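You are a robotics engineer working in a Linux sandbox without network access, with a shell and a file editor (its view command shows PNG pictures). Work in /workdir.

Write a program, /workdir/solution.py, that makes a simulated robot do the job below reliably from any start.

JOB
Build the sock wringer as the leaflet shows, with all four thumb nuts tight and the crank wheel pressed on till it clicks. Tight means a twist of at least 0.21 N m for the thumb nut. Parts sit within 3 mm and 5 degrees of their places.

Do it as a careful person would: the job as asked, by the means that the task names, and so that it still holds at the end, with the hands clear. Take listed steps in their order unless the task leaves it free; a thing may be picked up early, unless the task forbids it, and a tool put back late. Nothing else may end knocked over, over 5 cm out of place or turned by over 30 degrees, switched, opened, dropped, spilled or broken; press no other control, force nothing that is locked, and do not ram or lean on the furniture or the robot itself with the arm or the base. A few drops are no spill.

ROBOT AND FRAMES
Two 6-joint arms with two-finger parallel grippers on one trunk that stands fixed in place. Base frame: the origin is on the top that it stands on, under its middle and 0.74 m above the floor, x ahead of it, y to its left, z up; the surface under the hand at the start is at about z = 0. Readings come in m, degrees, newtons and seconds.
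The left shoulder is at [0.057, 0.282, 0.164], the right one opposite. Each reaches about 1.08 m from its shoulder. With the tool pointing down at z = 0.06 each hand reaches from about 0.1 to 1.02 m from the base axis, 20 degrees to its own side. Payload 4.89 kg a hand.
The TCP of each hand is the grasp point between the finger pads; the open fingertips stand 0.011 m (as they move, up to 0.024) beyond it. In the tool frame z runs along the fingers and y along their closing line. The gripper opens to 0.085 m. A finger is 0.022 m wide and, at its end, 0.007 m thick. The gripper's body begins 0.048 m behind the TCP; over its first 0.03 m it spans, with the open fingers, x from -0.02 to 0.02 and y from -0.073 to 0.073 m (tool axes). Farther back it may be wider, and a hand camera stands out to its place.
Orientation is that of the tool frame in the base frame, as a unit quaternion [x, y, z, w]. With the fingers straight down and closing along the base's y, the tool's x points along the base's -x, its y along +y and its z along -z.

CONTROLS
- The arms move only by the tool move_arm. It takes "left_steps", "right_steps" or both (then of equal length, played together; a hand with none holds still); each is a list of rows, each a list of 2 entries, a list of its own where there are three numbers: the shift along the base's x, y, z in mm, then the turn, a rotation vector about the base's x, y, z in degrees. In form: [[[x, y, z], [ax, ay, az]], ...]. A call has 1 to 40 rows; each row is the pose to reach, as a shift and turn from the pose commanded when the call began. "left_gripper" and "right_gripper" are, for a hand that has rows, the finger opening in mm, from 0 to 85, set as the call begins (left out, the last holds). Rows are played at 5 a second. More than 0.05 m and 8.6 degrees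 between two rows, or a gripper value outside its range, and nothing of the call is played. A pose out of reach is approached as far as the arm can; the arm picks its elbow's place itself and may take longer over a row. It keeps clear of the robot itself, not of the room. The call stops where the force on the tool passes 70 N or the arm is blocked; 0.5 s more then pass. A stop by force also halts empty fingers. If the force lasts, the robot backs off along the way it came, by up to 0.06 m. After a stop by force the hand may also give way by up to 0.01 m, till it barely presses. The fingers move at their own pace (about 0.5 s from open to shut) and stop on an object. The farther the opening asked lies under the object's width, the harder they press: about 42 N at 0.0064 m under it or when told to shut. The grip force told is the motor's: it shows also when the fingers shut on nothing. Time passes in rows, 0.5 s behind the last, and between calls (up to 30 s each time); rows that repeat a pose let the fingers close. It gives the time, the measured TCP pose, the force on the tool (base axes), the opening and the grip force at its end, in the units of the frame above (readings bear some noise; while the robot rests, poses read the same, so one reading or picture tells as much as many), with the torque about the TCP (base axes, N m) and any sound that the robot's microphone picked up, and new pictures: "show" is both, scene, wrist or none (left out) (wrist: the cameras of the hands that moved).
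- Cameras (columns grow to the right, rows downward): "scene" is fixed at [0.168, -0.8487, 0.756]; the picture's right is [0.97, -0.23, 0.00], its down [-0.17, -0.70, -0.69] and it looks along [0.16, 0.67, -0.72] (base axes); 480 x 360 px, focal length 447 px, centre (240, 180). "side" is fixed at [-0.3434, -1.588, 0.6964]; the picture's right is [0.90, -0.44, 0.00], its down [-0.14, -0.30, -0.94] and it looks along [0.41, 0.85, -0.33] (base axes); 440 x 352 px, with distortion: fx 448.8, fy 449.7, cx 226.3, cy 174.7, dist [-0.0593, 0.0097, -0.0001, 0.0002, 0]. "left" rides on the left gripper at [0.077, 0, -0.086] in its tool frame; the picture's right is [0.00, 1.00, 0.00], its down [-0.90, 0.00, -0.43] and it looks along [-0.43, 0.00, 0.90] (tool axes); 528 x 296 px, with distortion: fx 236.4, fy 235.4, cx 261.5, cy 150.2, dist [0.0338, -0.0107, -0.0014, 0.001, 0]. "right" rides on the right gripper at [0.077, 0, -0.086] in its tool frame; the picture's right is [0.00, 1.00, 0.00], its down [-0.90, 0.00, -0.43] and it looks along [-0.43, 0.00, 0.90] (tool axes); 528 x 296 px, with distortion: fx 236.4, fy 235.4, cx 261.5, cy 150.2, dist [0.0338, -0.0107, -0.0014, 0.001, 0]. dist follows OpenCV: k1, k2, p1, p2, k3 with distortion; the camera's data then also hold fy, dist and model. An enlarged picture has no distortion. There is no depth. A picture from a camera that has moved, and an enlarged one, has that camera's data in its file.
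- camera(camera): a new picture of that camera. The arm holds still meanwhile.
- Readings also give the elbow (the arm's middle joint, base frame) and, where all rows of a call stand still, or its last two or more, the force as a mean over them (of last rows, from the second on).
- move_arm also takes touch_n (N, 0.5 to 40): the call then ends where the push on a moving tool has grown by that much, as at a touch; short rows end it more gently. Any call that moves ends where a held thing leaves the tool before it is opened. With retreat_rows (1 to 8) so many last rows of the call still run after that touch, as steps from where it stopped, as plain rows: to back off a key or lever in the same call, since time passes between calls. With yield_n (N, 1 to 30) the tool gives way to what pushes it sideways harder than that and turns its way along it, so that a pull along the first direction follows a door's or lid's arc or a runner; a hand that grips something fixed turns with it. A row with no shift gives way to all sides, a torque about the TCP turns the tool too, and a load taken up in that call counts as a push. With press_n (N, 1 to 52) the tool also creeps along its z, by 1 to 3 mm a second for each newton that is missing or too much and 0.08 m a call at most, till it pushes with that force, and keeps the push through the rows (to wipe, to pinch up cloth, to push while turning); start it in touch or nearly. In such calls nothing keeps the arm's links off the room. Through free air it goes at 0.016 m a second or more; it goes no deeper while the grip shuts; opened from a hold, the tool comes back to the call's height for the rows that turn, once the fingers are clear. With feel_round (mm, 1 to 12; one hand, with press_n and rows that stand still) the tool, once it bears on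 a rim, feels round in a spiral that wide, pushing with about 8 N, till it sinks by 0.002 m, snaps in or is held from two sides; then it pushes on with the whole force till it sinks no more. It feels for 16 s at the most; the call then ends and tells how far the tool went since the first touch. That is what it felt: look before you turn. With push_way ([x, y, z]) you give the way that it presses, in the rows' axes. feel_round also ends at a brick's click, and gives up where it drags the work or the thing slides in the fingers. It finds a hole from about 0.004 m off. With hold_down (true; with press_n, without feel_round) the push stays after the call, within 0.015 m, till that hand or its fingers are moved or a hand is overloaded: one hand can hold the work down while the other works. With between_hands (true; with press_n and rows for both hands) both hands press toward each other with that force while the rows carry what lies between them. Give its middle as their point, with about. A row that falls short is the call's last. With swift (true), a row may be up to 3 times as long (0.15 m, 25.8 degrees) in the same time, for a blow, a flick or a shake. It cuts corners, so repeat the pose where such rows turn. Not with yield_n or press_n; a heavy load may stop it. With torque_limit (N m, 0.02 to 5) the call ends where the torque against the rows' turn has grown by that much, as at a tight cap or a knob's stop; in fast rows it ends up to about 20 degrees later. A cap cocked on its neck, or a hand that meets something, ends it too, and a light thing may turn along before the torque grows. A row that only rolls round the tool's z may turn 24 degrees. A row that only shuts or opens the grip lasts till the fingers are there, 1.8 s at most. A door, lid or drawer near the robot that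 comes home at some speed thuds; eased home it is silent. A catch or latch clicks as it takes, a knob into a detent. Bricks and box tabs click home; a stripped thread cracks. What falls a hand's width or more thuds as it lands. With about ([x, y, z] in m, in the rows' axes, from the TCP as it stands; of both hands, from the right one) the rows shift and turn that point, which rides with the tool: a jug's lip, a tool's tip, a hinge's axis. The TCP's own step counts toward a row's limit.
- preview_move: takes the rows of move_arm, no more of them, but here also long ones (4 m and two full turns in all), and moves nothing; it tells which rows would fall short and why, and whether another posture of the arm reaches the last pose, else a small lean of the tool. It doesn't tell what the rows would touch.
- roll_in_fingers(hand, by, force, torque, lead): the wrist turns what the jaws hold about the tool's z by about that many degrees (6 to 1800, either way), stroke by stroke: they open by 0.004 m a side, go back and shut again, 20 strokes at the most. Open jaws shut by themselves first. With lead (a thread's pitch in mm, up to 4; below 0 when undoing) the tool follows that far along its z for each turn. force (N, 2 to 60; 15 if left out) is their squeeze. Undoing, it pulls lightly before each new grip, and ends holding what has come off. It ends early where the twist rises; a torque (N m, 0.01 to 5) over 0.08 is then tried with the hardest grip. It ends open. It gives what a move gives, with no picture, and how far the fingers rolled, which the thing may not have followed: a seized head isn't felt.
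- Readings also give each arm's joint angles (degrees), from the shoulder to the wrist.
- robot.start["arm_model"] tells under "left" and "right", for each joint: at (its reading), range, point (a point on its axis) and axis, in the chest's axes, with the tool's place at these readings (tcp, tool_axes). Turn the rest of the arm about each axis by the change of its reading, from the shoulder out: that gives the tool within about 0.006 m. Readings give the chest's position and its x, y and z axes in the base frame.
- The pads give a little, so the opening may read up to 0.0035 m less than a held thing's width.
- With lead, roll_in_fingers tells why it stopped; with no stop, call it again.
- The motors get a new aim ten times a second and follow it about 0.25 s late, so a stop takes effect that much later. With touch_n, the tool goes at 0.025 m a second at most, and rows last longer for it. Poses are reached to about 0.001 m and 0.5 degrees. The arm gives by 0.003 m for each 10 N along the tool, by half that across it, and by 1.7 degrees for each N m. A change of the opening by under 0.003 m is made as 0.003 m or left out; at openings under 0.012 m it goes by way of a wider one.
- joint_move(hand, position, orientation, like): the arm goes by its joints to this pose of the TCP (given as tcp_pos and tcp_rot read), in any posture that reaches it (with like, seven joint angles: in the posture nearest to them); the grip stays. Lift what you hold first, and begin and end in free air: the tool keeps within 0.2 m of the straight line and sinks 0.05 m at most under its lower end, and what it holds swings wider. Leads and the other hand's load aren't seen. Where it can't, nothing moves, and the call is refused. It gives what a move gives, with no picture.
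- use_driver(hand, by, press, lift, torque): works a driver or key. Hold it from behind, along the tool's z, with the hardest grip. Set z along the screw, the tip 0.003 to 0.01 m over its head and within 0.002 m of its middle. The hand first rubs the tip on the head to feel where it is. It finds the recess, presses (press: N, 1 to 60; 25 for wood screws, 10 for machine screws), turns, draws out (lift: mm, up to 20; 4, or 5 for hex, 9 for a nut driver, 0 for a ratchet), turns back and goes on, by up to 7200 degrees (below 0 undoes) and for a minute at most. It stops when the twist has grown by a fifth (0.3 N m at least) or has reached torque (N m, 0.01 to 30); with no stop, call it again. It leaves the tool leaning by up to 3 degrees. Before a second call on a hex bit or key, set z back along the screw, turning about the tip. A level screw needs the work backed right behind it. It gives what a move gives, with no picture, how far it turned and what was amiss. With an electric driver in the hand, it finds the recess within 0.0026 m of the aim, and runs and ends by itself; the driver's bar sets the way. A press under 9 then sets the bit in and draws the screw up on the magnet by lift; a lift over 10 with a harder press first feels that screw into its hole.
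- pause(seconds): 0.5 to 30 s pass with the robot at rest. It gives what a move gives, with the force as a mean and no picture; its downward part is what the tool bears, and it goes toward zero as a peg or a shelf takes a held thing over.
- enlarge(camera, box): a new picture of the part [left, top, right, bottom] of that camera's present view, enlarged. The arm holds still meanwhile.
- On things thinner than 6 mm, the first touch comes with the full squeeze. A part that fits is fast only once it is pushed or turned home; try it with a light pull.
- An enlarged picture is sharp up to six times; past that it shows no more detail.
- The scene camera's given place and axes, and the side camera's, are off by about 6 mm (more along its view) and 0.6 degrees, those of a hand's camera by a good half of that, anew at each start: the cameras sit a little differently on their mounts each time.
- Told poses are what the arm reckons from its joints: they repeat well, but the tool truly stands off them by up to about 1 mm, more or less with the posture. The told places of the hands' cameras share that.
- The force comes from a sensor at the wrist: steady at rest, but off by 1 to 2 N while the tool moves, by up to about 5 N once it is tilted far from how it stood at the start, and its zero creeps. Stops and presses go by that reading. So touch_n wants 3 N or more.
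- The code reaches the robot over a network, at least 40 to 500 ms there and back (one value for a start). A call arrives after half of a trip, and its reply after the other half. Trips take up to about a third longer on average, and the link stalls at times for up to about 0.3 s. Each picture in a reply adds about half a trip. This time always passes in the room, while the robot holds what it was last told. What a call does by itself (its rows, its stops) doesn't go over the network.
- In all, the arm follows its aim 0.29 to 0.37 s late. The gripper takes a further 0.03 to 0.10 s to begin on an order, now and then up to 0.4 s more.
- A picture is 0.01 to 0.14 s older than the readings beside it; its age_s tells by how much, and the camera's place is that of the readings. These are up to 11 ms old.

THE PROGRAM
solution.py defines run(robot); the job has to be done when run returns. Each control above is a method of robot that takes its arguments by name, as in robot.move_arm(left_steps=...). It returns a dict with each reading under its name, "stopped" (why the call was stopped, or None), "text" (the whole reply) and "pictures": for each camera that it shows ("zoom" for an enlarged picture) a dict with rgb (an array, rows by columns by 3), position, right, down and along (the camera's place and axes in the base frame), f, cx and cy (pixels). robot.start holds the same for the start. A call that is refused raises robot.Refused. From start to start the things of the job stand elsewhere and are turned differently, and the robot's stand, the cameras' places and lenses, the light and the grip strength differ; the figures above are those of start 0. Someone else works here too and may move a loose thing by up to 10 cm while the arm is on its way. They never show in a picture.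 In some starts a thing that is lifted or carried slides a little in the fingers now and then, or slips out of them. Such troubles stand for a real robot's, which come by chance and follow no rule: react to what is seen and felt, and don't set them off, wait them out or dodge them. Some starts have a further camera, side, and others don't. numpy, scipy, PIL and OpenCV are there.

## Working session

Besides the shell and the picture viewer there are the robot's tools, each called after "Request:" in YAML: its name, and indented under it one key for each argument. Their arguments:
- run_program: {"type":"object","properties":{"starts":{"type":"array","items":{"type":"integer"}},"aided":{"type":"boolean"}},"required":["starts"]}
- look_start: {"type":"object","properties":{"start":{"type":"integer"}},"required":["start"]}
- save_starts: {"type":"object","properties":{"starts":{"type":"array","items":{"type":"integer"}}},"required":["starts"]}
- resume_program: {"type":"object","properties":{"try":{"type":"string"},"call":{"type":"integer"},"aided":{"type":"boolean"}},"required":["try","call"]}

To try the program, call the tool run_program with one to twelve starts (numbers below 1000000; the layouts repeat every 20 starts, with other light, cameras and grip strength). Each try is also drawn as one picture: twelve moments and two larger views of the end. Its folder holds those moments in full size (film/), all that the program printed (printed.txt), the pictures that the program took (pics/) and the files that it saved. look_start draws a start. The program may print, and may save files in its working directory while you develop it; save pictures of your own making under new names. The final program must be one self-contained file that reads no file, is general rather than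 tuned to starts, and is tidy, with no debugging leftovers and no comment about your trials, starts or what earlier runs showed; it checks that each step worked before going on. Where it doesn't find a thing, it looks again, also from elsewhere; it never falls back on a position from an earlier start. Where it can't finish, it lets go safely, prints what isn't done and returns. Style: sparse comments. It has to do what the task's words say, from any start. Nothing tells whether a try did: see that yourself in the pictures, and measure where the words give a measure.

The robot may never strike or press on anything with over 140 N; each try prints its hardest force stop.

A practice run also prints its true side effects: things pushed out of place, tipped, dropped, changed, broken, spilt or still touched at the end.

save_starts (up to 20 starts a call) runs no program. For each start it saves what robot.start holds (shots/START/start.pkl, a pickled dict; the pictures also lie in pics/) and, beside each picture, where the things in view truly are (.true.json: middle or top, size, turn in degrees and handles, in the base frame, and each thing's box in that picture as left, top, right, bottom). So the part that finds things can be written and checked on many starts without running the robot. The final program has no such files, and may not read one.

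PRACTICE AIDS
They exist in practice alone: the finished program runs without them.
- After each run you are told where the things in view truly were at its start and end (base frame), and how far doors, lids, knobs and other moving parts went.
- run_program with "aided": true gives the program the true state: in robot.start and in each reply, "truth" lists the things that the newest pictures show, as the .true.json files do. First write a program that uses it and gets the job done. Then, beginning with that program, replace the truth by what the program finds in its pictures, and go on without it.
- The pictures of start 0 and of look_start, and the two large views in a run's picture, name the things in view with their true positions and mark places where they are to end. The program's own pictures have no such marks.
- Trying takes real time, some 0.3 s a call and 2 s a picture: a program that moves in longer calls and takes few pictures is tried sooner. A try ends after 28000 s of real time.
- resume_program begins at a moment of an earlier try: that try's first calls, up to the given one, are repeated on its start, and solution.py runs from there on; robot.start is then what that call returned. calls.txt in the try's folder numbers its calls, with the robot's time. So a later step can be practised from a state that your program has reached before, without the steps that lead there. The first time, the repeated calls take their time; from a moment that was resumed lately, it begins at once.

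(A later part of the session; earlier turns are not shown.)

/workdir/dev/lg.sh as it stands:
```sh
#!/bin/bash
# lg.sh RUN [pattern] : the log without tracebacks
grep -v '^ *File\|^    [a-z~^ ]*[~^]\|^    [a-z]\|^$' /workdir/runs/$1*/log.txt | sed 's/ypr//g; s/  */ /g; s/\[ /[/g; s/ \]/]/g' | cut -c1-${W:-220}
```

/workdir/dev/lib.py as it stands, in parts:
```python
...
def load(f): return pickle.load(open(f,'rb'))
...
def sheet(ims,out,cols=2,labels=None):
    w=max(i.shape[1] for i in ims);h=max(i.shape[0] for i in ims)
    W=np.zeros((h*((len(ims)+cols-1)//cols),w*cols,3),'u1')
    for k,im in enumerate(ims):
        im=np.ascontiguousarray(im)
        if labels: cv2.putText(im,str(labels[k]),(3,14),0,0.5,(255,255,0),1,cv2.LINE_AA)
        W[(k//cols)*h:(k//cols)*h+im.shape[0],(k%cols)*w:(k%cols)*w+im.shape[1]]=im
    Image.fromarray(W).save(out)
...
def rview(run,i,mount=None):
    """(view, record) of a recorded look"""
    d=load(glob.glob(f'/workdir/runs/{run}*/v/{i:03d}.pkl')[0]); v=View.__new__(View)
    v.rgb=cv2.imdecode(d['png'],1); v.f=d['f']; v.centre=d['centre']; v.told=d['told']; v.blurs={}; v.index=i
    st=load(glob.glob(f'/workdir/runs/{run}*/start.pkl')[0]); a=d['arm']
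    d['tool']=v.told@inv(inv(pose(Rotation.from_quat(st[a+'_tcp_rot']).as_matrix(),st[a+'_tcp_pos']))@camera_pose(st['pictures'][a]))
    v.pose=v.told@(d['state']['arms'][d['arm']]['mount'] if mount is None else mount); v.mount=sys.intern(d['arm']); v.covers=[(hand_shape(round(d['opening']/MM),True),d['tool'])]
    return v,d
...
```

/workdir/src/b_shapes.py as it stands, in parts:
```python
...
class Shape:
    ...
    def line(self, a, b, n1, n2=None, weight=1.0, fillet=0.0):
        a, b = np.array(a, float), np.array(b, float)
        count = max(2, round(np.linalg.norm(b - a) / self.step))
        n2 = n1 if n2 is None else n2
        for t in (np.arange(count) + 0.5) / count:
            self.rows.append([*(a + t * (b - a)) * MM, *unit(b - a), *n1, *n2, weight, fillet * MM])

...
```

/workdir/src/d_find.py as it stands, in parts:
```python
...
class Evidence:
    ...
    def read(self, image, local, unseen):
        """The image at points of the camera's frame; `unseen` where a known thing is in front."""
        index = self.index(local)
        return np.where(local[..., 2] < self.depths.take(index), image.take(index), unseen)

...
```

View /workdir/pics/a.png

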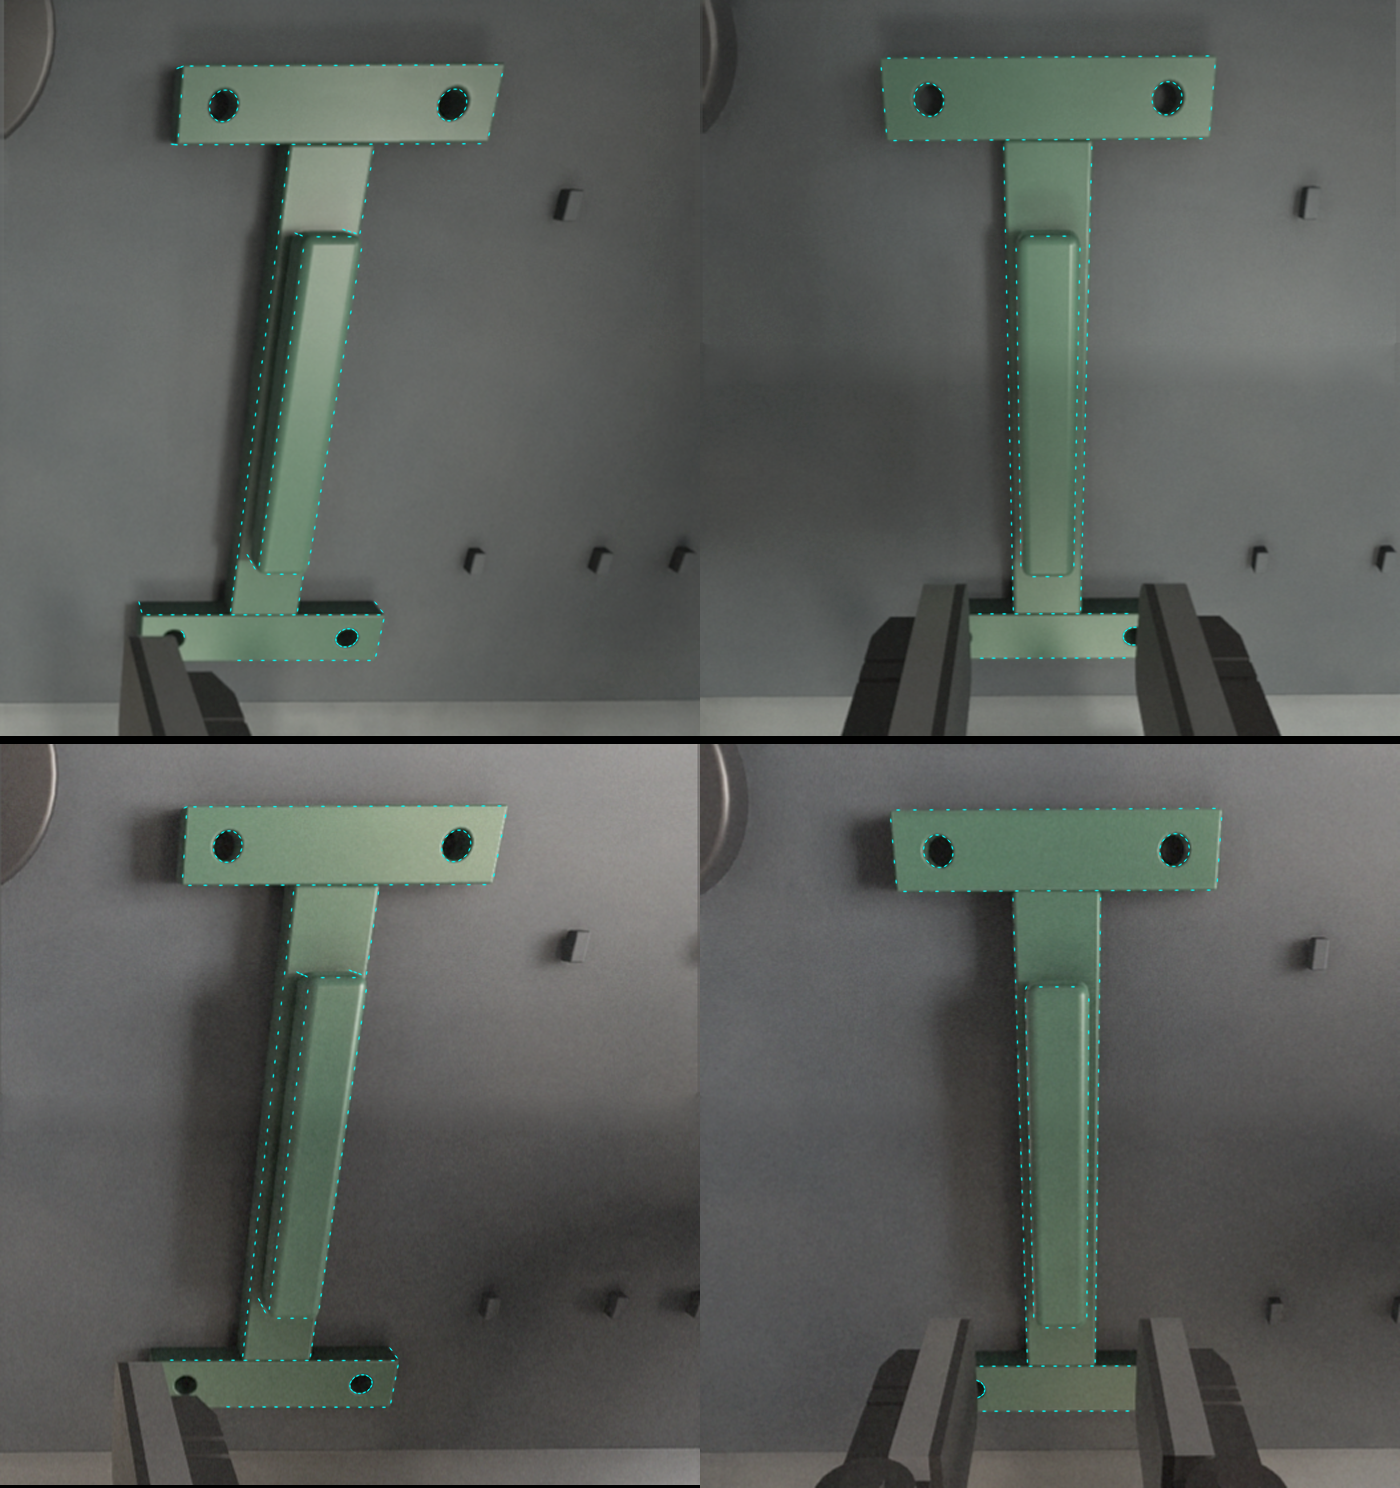

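View /workdir/pics/b.png

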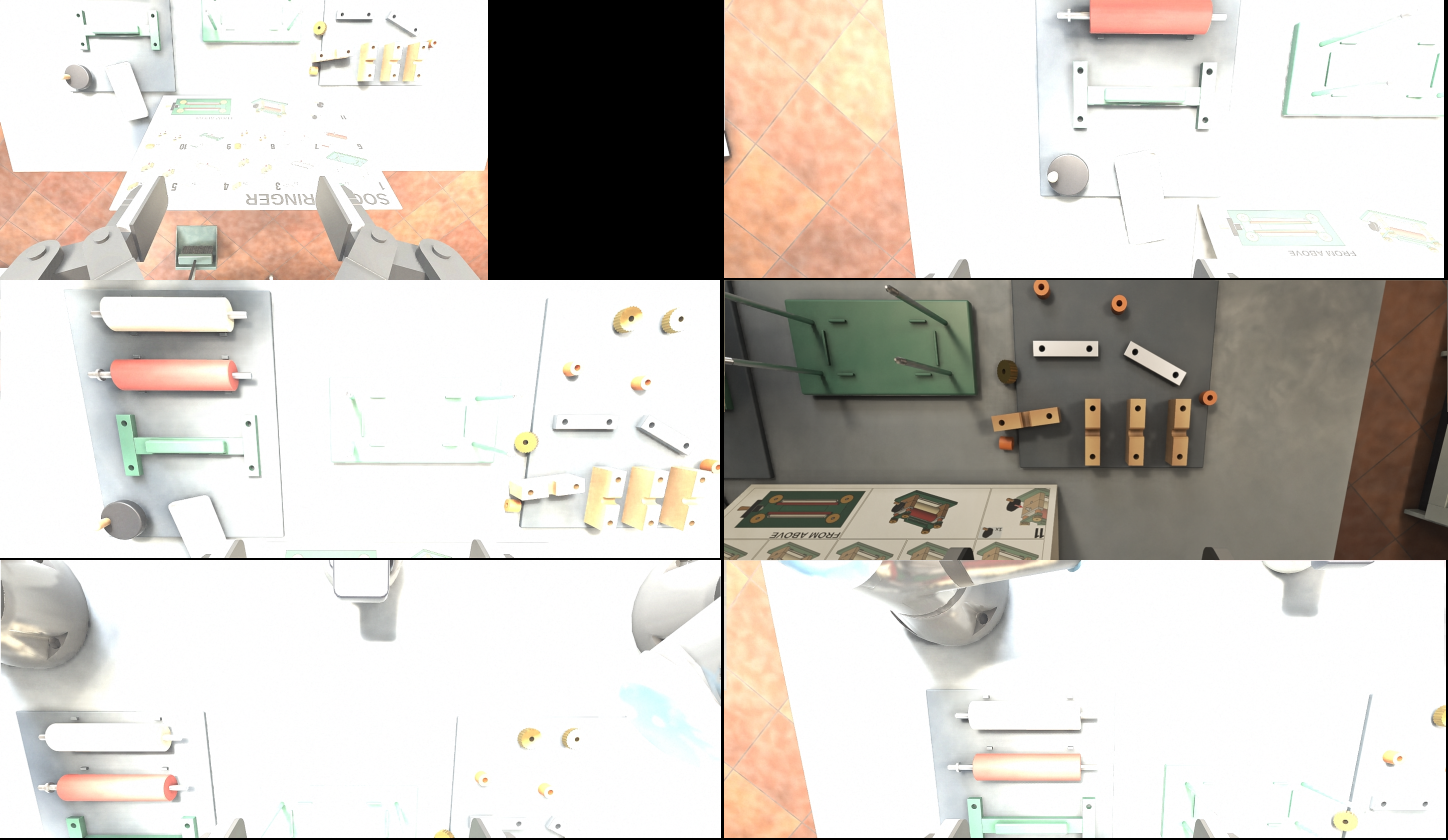

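```bash
cd /workdir; cat > dev/t51.py <<'EOF'
exec(open('/workdir/dev/lib.py').read())
for r in sorted(glob.glob('runs/0*/start.pkl')):
    run=r.split('/')[1]
    if run<'029': continue
    st=load(r); P=st['pictures']; line=[run]
    for c in ('left','right','scene'):
        a=np.asarray(P[c]['rgb']); line.append('%s med %3d sat %.2f'%(c,np.median(a),(a.min(-1)>245).mean()))
    line.append('| views'); 
    for i in range(1,8):
        a=rview(run,i)[0].rgb; line.append('%3d/%.2f'%(np.median(a),(a.min(-1)>245).mean()))
    print(' '.join(line))
st=load('runs/030_start49/start.pkl')['pictures']
print({k:v for k,v in st['right'].items() if k!='rgb'})
sheet([np.asarray(st[c]['rgb']) for c in st],'pics/a.png',2)
EOF
python3 dev/t51.py; ls runs/030_start49 runs/030_start49/pics | head -30; ls shots | wc -l
```

```text
029_start22 left med  67 sat 0.00 right med  98 sat 0.00 scene med  90 sat 0.00 | views  46/0.00  53/0.00 101/0.00 112/0.00 110/0.00 118/0.00 129/0.00
029_start31 left med  73 sat 0.00 right med 102 sat 0.00 scene med  66 sat 0.00 | views  51/0.00  56/0.00 109/0.00 129/0.00 108/0.00 118/0.00 134/0.00
029_start35 left med 122 sat 0.04 right med 109 sat 0.00 scene med 108 sat 0.00 | views  58/0.00  73/0.00  90/0.00 106/0.00  94/0.00 146/0.04 162/0.00
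029_start38 left med  79 sat 0.00 right med 136 sat 0.00 scene med  88 sat 0.00 | views  58/0.00  53/0.00 121/0.00 144/0.00 137/0.00 141/0.00 143/0.00
030_start41 left med 100 sat 0.00 right med 118 sat 0.00 scene med  79 sat 0.00 | views  49/0.00  47/0.00  96/0.00 102/0.00  98/0.00 120/0.00 122/0.00
030_start42 left med 106 sat 0.00 right med 100 sat 0.00 scene med 109 sat 0.00 | views 107/0.00  52/0.00  92/0.00  89/0.00  99/0.00 126/0.00 152/0.00
030_start44 left med  86 sat 0.00 right med 103 sat 0.00 scene med  89 sat 0.00 | views  89/0.00  43/0.00  89/0.00  94/0.00  97/0.00 102/0.00 109/0.00
030_start46 left med  72 sat 0.00 right med  98 sat 0.00 scene med  81 sat 0.00 | views  48/0.00  32/0.00  83/0.00  89/0.00  85/0.00  83/0.00  86/0.00
030_start49 left med  73 sat 0.00 right med 254 sat 0.74 scene med  86 sat 0.00 | views 192/0.30  42/0.00 254/0.58 254/0.63 254/0.76 105/0.00 113/0.00
030_start53 left med  68 sat 0.00 right med 104 sat 0.00 scene med  83 sat 0.00 | views  54/0.00  58/0.00 109/0.00 124/0.00 114/0.00 113/0.00 123/0.00
030_start55 left med 105 sat 0.00 right med 109 sat 0.00 scene med  97 sat 0.00 | views  46/0.00  48/0.00 103/0.00 113/0.00 106/0.00 131/0.00 127/0.00
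030_start57 left med  83 sat 0.00 right med 107 sat 0.00 scene med  92 sat 0.00 | views  59/0.00  44/0.00  80/0.00  98/0.00  84/0.00  93/0.00 101/0.00
{'position': array([ 0.4646, -0.1477,  0.338 ]), 'right': array([0.0018, 1.    , 0.0012]), 'down': array([ 0.9023, -0.0022,  0.4312]), 'along': array([ 0.4312,  0.0003, -0.9023]), 'f': 236.4, 'cx': 261.5, 'cy': 150.2, 'fy': 235.4, 'dist': array([ 0.0338, -0.0107, -0.0014,  0.001 ,  0.    ]), 'model': 'radial', 'age_s': 0.033}
runs/030_start49:
calls.txt
cp0177.pkl
film
film.png
log.txt
pics
printed.txt
solution.py
start.pkl
v

runs/030_start49/pics:
000_left.json
000_left.png
000_right.json
000_right.png
000_scene.json
000_scene.png
000_side.json
000_side.png
003_zoom.json
003_zoom.png
004_zoom.json
004_zoom.png
008_zoom.json
008_zoom.png
009_zoom.json
009_zoom.png
014_zoom.json
20
```

View /workdir/pics/a.png

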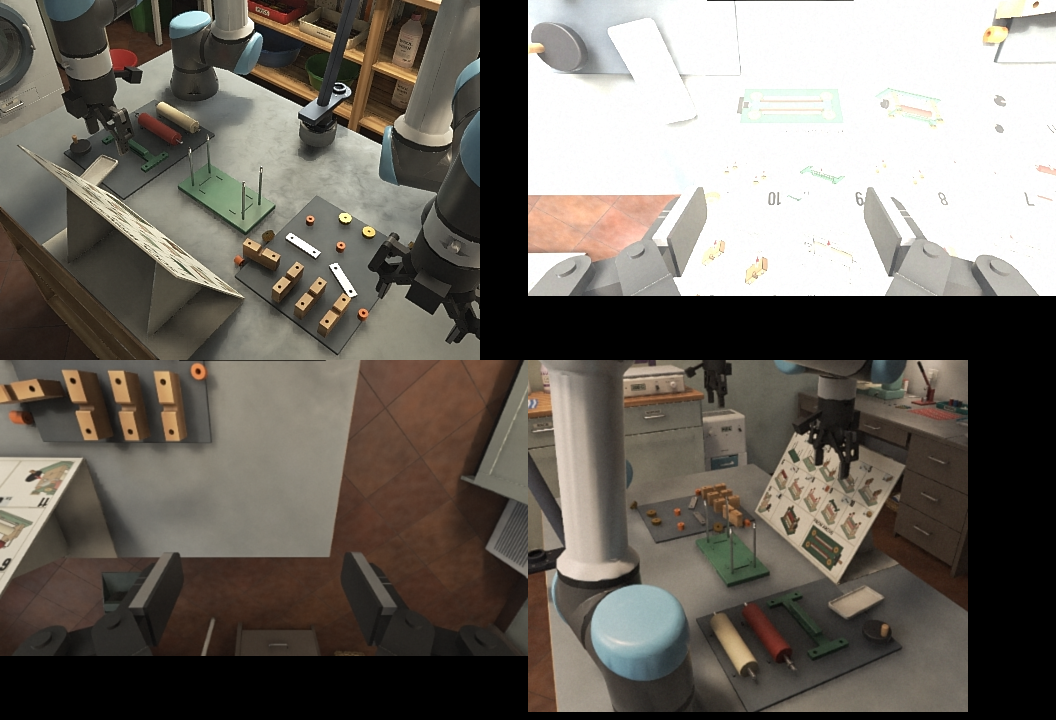

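Request:
save_starts:
  starts: [1000,1001,1002,1003,1004,1005,1006,1007,1008,1009,1010,1011,1012,1013,1014,1015,1016,1017,1018,1019]

```text
shots/1000: start.pkl, pics/000_scene.true.json, pics/000_right.true.json, pics/000_left.true.json, pics/000_side.true.json
shots/1001: start.pkl, pics/000_scene.true.json, pics/000_right.true.json, pics/000_left.true.json, pics/000_side.true.json
shots/1002: start.pkl, pics/000_scene.true.json, pics/000_right.true.json, pics/000_left.true.json, pics/000_side.true.json
shots/1003: start.pkl, pics/000_scene.true.json, pics/000_right.true.json, pics/000_left.true.json, pics/000_side.true.json
shots/1004: start.pkl, pics/000_scene.true.json, pics/000_right.true.json, pics/000_left.true.json, pics/000_side.true.json
shots/1005: start.pkl, pics/000_scene.true.json, pics/000_right.true.json, pics/000_left.true.json, pics/000_side.true.json
shots/1006: start.pkl, pics/000_scene.true.json, pics/000_right.true.json, pics/000_left.true.json, pics/000_side.true.json
shots/1007: start.pkl, pics/000_scene.true.json, pics/000_right.true.json, pics/000_left.true.json, pics/000_side.true.json
shots/1008: start.pkl, pics/000_scene.true.json, pics/000_right.true.json, pics/000_left.true.json, pics/000_side.true.json
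shots/1009: start.pkl, pics/000_scene.true.json, pics/000_right.true.json, pics/000_left.true.json, pics/000_side.true.json
shots/1010: start.pkl, pics/000_scene.true.json, pics/000_right.true.json, pics/000_left.true.json, pics/000_side.true.json
shots/1011: start.pkl, pics/000_scene.true.json, pics/000_right.true.json, pics/000_left.true.json, pics/000_side.true.json
shots/1012: start.pkl, pics/000_scene.true.json, pics/000_right.true.json, pics/000_left.true.json, pics/000_side.true.json
shots/1013: start.pkl, pics/000_scene.true.json, pics/000_right.true.json, pics/000_left.true.json, pics/000_side.true.json
shots/1014: start.pkl, pics/000_scene.true.json, pics/000_right.true.json, pics/000_left.true.json, pics/000_side.true.json
shots/1015: start.pkl, pics/000_scene.true.json, pics/000_right.true.json, pics/000_left.true.json, pics/000_side.true.json
shots/1016: start.pkl, pics/000_scene.true.json, pics/000_right.true.json, pics/000_left.true.json, pics/000_side.true.json
shots/1017: start.pkl, pics/000_scene.true.json, pics/000_right.true.json, pics/000_left.true.json, pics/000_side.true.json
shots/1018: start.pkl, pics/000_scene.true.json, pics/000_right.true.json, pics/000_left.true.json, pics/000_side.true.json
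shots/1019: start.pkl, pics/000_scene.true.json, pics/000_right.true.json, pics/000_left.true.json, pics/000_side.true.json
```

Request:
save_starts:
  starts: [1020,1021,1022,1023,1024,1025,1026,1027,1028,1029,1030,1031,1032,1033,1034,1035,1036,1037,1038,1039]

```text
shots/1020: start.pkl, pics/000_scene.true.json, pics/000_right.true.json, pics/000_left.true.json, pics/000_side.true.json
shots/1021: start.pkl, pics/000_scene.true.json, pics/000_right.true.json, pics/000_left.true.json, pics/000_side.true.json
shots/1022: start.pkl, pics/000_scene.true.json, pics/000_right.true.json, pics/000_left.true.json, pics/000_side.true.json
shots/1023: start.pkl, pics/000_scene.true.json, pics/000_right.true.json, pics/000_left.true.json, pics/000_side.true.json
shots/1024: start.pkl, pics/000_scene.true.json, pics/000_right.true.json, pics/000_left.true.json, pics/000_side.true.json
shots/1025: start.pkl, pics/000_scene.true.json, pics/000_right.true.json, pics/000_left.true.json, pics/000_side.true.json
shots/1026: start.pkl, pics/000_scene.true.json, pics/000_right.true.json, pics/000_left.true.json, pics/000_side.true.json
shots/1027: start.pkl, pics/000_scene.true.json, pics/000_right.true.json, pics/000_left.true.json, pics/000_side.true.json
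shots/1028: start.pkl, pics/000_scene.true.json, pics/000_right.true.json, pics/000_left.true.json, pics/000_side.true.json
shots/1029: start.pkl, pics/000_scene.true.json, pics/000_right.true.json, pics/000_left.true.json, pics/000_side.true.json
shots/1030: start.pkl, pics/000_scene.true.json, pics/000_right.true.json, pics/000_left.true.json, pics/000_side.true.json
shots/1031: start.pkl, pics/000_scene.true.json, pics/000_right.true.json, pics/000_left.true.json, pics/000_side.true.json
shots/1032: start.pkl, pics/000_scene.true.json, pics/000_right.true.json, pics/000_left.true.json, pics/000_side.true.json
shots/1033: start.pkl, pics/000_scene.true.json, pics/000_right.true.json, pics/000_left.true.json, pics/000_side.true.json
shots/1034: start.pkl, pics/000_scene.true.json, pics/000_right.true.json, pics/000_left.true.json, pics/000_side.true.json
shots/1035: start.pkl, pics/000_scene.true.json, pics/000_right.true.json, pics/000_left.true.json, pics/000_side.true.json
shots/1036: start.pkl, pics/000_scene.true.json, pics/000_right.true.json, pics/000_left.true.json, pics/000_side.true.json
shots/1037: start.pkl, pics/000_scene.true.json, pics/000_right.true.json, pics/000_left.true.json, pics/000_side.true.json
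shots/1038: start.pkl, pics/000_scene.true.json, pics/000_right.true.json, pics/000_left.true.json, pics/000_side.true.json
shots/1039: start.pkl, pics/000_scene.true.json, pics/000_right.true.json, pics/000_left.true.json, pics/000_side.true.json
```

Request:
save_starts:
  starts: [1040,1041,1042,1043,1044,1045,1046,1047,1048,1049,1050,1051,1052,1053,1054,1055,1056,1057,1058,1059]

```text
shots/1040: start.pkl, pics/000_scene.true.json, pics/000_right.true.json, pics/000_left.true.json, pics/000_side.true.json
shots/1041: start.pkl, pics/000_scene.true.json, pics/000_right.true.json, pics/000_left.true.json, pics/000_side.true.json
shots/1042: start.pkl, pics/000_scene.true.json, pics/000_right.true.json, pics/000_left.true.json, pics/000_side.true.json
shots/1043: start.pkl, pics/000_scene.true.json, pics/000_right.true.json, pics/000_left.true.json, pics/000_side.true.json
shots/1044: start.pkl, pics/000_scene.true.json, pics/000_right.true.json, pics/000_left.true.json, pics/000_side.true.json
shots/1045: start.pkl, pics/000_scene.true.json, pics/000_right.true.json, pics/000_left.true.json, pics/000_side.true.json
shots/1046: start.pkl, pics/000_scene.true.json, pics/000_right.true.json, pics/000_left.true.json, pics/000_side.true.json
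shots/1047: start.pkl, pics/000_scene.true.json, pics/000_right.true.json, pics/000_left.true.json, pics/000_side.true.json
shots/1048: start.pkl, pics/000_scene.true.json, pics/000_right.true.json, pics/000_left.true.json, pics/000_side.true.json
shots/1049: start.pkl, pics/000_scene.true.json, pics/000_right.true.json, pics/000_left.true.json, pics/000_side.true.json
shots/1050: start.pkl, pics/000_scene.true.json, pics/000_right.true.json, pics/000_left.true.json, pics/000_side.true.json
shots/1051: start.pkl, pics/000_scene.true.json, pics/000_right.true.json, pics/000_left.true.json, pics/000_side.true.json
shots/1052: start.pkl, pics/000_scene.true.json, pics/000_right.true.json, pics/000_left.true.json, pics/000_side.true.json
shots/1053: start.pkl, pics/000_scene.true.json, pics/000_right.true.json, pics/000_left.true.json, pics/000_side.true.json
shots/1054: start.pkl, pics/000_scene.true.json, pics/000_right.true.json, pics/000_left.true.json, pics/000_side.true.json
shots/1055: start.pkl, pics/000_scene.true.json, pics/000_right.true.json, pics/000_left.true.json, pics/000_side.true.json
shots/1056: start.pkl, pics/000_scene.true.json, pics/000_right.true.json, pics/000_left.true.json, pics/000_side.true.json
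shots/1057: start.pkl, pics/000_scene.true.json, pics/000_right.true.json, pics/000_left.true.json, pics/000_side.true.json
shots/1058: start.pkl, pics/000_scene.true.json, pics/000_right.true.json, pics/000_left.true.json, pics/000_side.true.json
shots/1059: start.pkl, pics/000_scene.true.json, pics/000_right.true.json, pics/000_left.true.json, pics/000_side.true.json
```

```bash
cd /workdir; cat > dev/t52.py <<'EOF'
exec(open('/workdir/dev/lib.py').read())
rows=[]
for r in glob.glob('shots/*/start.pkl'):
    P=load(r)['pictures']; s=int(r.split('/')[1])
    for c in P:
        a=np.asarray(P[c]['rgb']); rows.append((c,s,np.median(a),(a.min(-1)>245).mean(),np.percentile(a,95)))
for c in ('left','right','scene','side'):
    R=sorted([r for r in rows if r[0]==c],key=lambda r:r[2]); print(c,len(R),'low',[(r[1],int(r[2])) for r in R[:5]],'high',[(r[1],int(r[2]),round(float(r[3]),2)) for r in R[-9:]])
EOF
python3 dev/t52.py
```

```text
left 80 low [(1022, 45), (19, 50), (1014, 55), (6, 56), (1, 57)] high [(1001, 109, 0.0), (1016, 110, 0.0), (13, 112, 0.0), (1010, 112, 0.0), (1020, 115, 0.0), (1051, 117, 0.0), (1030, 122, 0.0), (1017, 122, 0.0), (1050, 133, 0.0)]
right 80 low [(1031, 77), (1036, 84), (1012, 85), (1, 87), (1006, 88)] high [(1017, 126, 0.0), (1057, 128, 0.0), (1051, 128, 0.0), (1011, 129, 0.01), (17, 134, 0.0), (1023, 134, 0.0), (18, 138, 0.0), (16, 149, 0.0), (5, 156, 0.08)]
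scene 80 low [(4, 63), (1012, 69), (1032, 72), (1049, 72), (1007, 74)] high [(1034, 111, 0.0), (1010, 114, 0.01), (1006, 115, 0.03), (1021, 115, 0.0), (1038, 115, 0.0), (1051, 116, 0.0), (5, 117, 0.0), (1058, 123, 0.02), (1042, 127, 0.0)]
side 80 low [(1056, 67), (19, 69), (1012, 79), (4, 79), (1037, 80)] high [(14, 119, 0.0), (1044, 120, 0.0), (16, 122, 0.0), (1054, 127, 0.02), (5, 128, 0.01), (1016, 130, 0.0), (1043, 131, 0.0), (1038, 137, 0.0), (1026, 140, 0.01)]
```

```bash
cd /workdir; for s in 44 55; do W=230 dev/lg.sh 030_start$s | grep -B7 -A3 "!! travel" | grep -v "^--" | head -34; echo; done
```

```text
 483 725.2 hold d[-1.23 0.87 1.83] r[0.01 0.3 0.04]
 486 731.8 > move_arm left 11 {'touch_n': 10} p [196.8 -149.3 37.7] F [-0.1, 3.3, 0.3] M [-0.43, -0.04, 0.32] o 0.0143 22.3 | 
 487 734.0 > move_arm left 6 {'touch_n': 4} p [196.9 -149.6 28.1] F [0.1, 3.6, 2.1] M [-0.5, -0.1, 0.36] o 0.0143 22.6 | row 6 (left): TOUCH
 489 737.9 == checkpoint 489
 489 737.9 advance spring ..
 489 737.9 choose -> [spring[180. -140. 8.] [180. 0. 180.], Move(right w18 o30 rel30 drop0 cost0.27 final lean0 at [335.4 -118.8 107.9] [159.6 0. 180.])] 0.5s
 489 737.9 approach spring[180. -140. 8.] [180. 0. 180.] Move(right w18 o30 rel30 drop0 cost0.27 final lean0 at [335.4 -118.8 107.9] [159.6 0. 180.]) ..
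 489 737.9 !! travel left [465.4 585.5 374.7] [-140. 0. -180.] no clear way was found
 489 737.9 !! approach Blocked no clear way was found
 489 737.9 !! advance Blocked no clear way was found
 489 737.9 recover
 489 737.9 !! travel left [465.4 585.5 374.7] [-140. 0. -180.] no clear way was found
 489 737.9 !! travel left [407.3 -34.3 349.2] [180. -12. 180.] no clear way was found
 489 737.9 examine .
 489 737.9 !! travel left [465.4 585.5 374.7] [-140. 0. -180.] no clear way was found
 489 737.9 !! travel left [465.4 585.5 374.7] [-140. 0. -180.] no clear way was found
 489 737.9 !! travel left [465.4 585.5 374.7] [-140. 0. -180.] no clear way was found
 489 737.9 !! travel left [465.4 585.5 374.7] [-140. 0. -180.] no clear way was found
 507 753.2 !! travel left [222.2 -233. 319.8] [-176.2 -7.9 158.3] no clear way was found
 507 753.2 == checkpoint 507
 507 753.2 advance spring ..
 507 753.2 choose -> [spring[180.7 -140.3 8.] [180. 0. -180.], Move(left w18 o30 rel30 drop0 cost1.10 final lean0 at [335.4 -118.8 107.9] [-170.4 0. -180.])] 1.4s

 244 332.0 choose -> [block[268.6 290.6 25.] [-86.9 -9.6 -0.4], Move(left w18 o30 rel30 drop0 cost1.59 final lean0 at [445. -118. 71.4] [86.5 0. 0.])] 0.1s
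 245 332.0 preview left hand would fall short: row 4 (row 4: the arm would meet the robot's body; short by 0.004 m and 0.0 degrees; no clear posture reaches the last pose from here; it does with the tool turned by [1.0, -15.0, 2.0
 245 332.0 choose -> [block[268.6 290.6 25.] [-86.9 -9.6 -0.4], Move(right w18 o30 rel30 drop0 cost2.28 final lean0 at [445. -118. 71.4] [-93.5 0. 0.])] 0.1s
 245 332.0 == checkpoint 245
 245 332.0 advance block ..
 245 332.0 choose -> [block[268.6 290.6 25.] [-86.9 -9.6 -0.4], Move(right w18 o30 rel30 drop0 cost2.28 final lean0 at [445. -118. 71.4] [-93.5 0. 0.])] 0.1s
 245 332.0 approach block[268.6 290.6 25.] [-86.9 -9.6 -0.4] Move(right w18 o30 rel30 drop0 cost2.28 final lean0 at [445. -118. 71.4] [-93.5 0. 0.]) ..
 250 343.4 !! travel right [268.4 311.1 146.3] [-86.9 -9.6 179.6] no clear way was found
 250 343.4 !! approach Blocked no clear way was found
 250 343.4 !! advance Blocked no clear way was found
 250 343.4 recover
 258 348.6 fit find_base stack [41] sup 0.21 n468 d[-0.64 0.45 -0.] r[-0. 0. -1.04]
 258 348.6 fit find_base stack [41] sup 0.64 n520 d[1.13 0.95 0.] r[0. 0. 1.56]
 258 348.6 examine .
 283 368.5 == checkpoint 283
 283 368.5 advance block ..
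 283 368.5 choose -> [block[268. 290.4 25.6] [-86.8 -9.5 -0.6], Move(right w18 o30 rel30 drop0 cost3.78 final lean0 at [443.5 -118.1 71.5] [-93.4 0. -0.])] 1.0s
 283 368.5 approach block[268. 290.4 25.6] [-86.8 -9.5 -0.6] Move(right w18 o30 rel30 drop0 cost3.78 final lean0 at [443.5 -118.1 71.5] [-93.4 0. -0.]) ..
 288 380.9 !! travel right [268.2 310.9 147.] [-86.8 -9.5 179.4] no clear way was found
 288 380.9 !! approach Blocked no clear way was found
 288 380.9 !! advance Blocked no clear way was found
 288 380.9 recover
 600 797.6 !! advance Failure no way to take the spring was found
 600 797.6 recover
 609 810.6 fit find_base stack [95] sup 0.55 n516 d[-1.22 -0.14 -0.] r[0. -0. -0.]
 609 810.6 fit find_base stack [95] sup 0.11 n539 d[0.96 -4.31 0.] r[0. 0. 0.]
 609 810.6 fit find_base stack [95] sup 0.35 n517 d[5.07 -0.4 0.] r[0. 0. 1.14]
 609 810.6 fit find_base stack [95] sup 0.12 n513 d[-1.12 0.03 0.] r[-0. -0. -1.5]
 609 810.6 examine .
 610 815.3 !! travel left [161.7 289.2 337.1] [180. 9.5 180.] a pose is out of reach
 628 826.3 refine update nut [96, 97, 98] Fit(0.59/0.43 n234 [223.1 125.2 16.9] [-1.7 1. 0.5]) d[0.02 0.33 1.4] r[0.51 1.02 -1.74]
 628 826.3 refine update nut [96, 97, 98] Fit(0.60/0.44 n232 [223.1 125.2 17.1] [2. 0.9 0.5]) d[0.03 0.37 1.55] r[0.44 0.87 1.99]
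 628 826.3 refine update nut [96, 97, 98] Fit(0.55/0.33 n224 [223.2 185.1 16.8] [-2.7 -0.2 1.3]) d[0.2 0.29 1.34] r[1.28 -0.23 -2.66]
 636 838.3 recover
```

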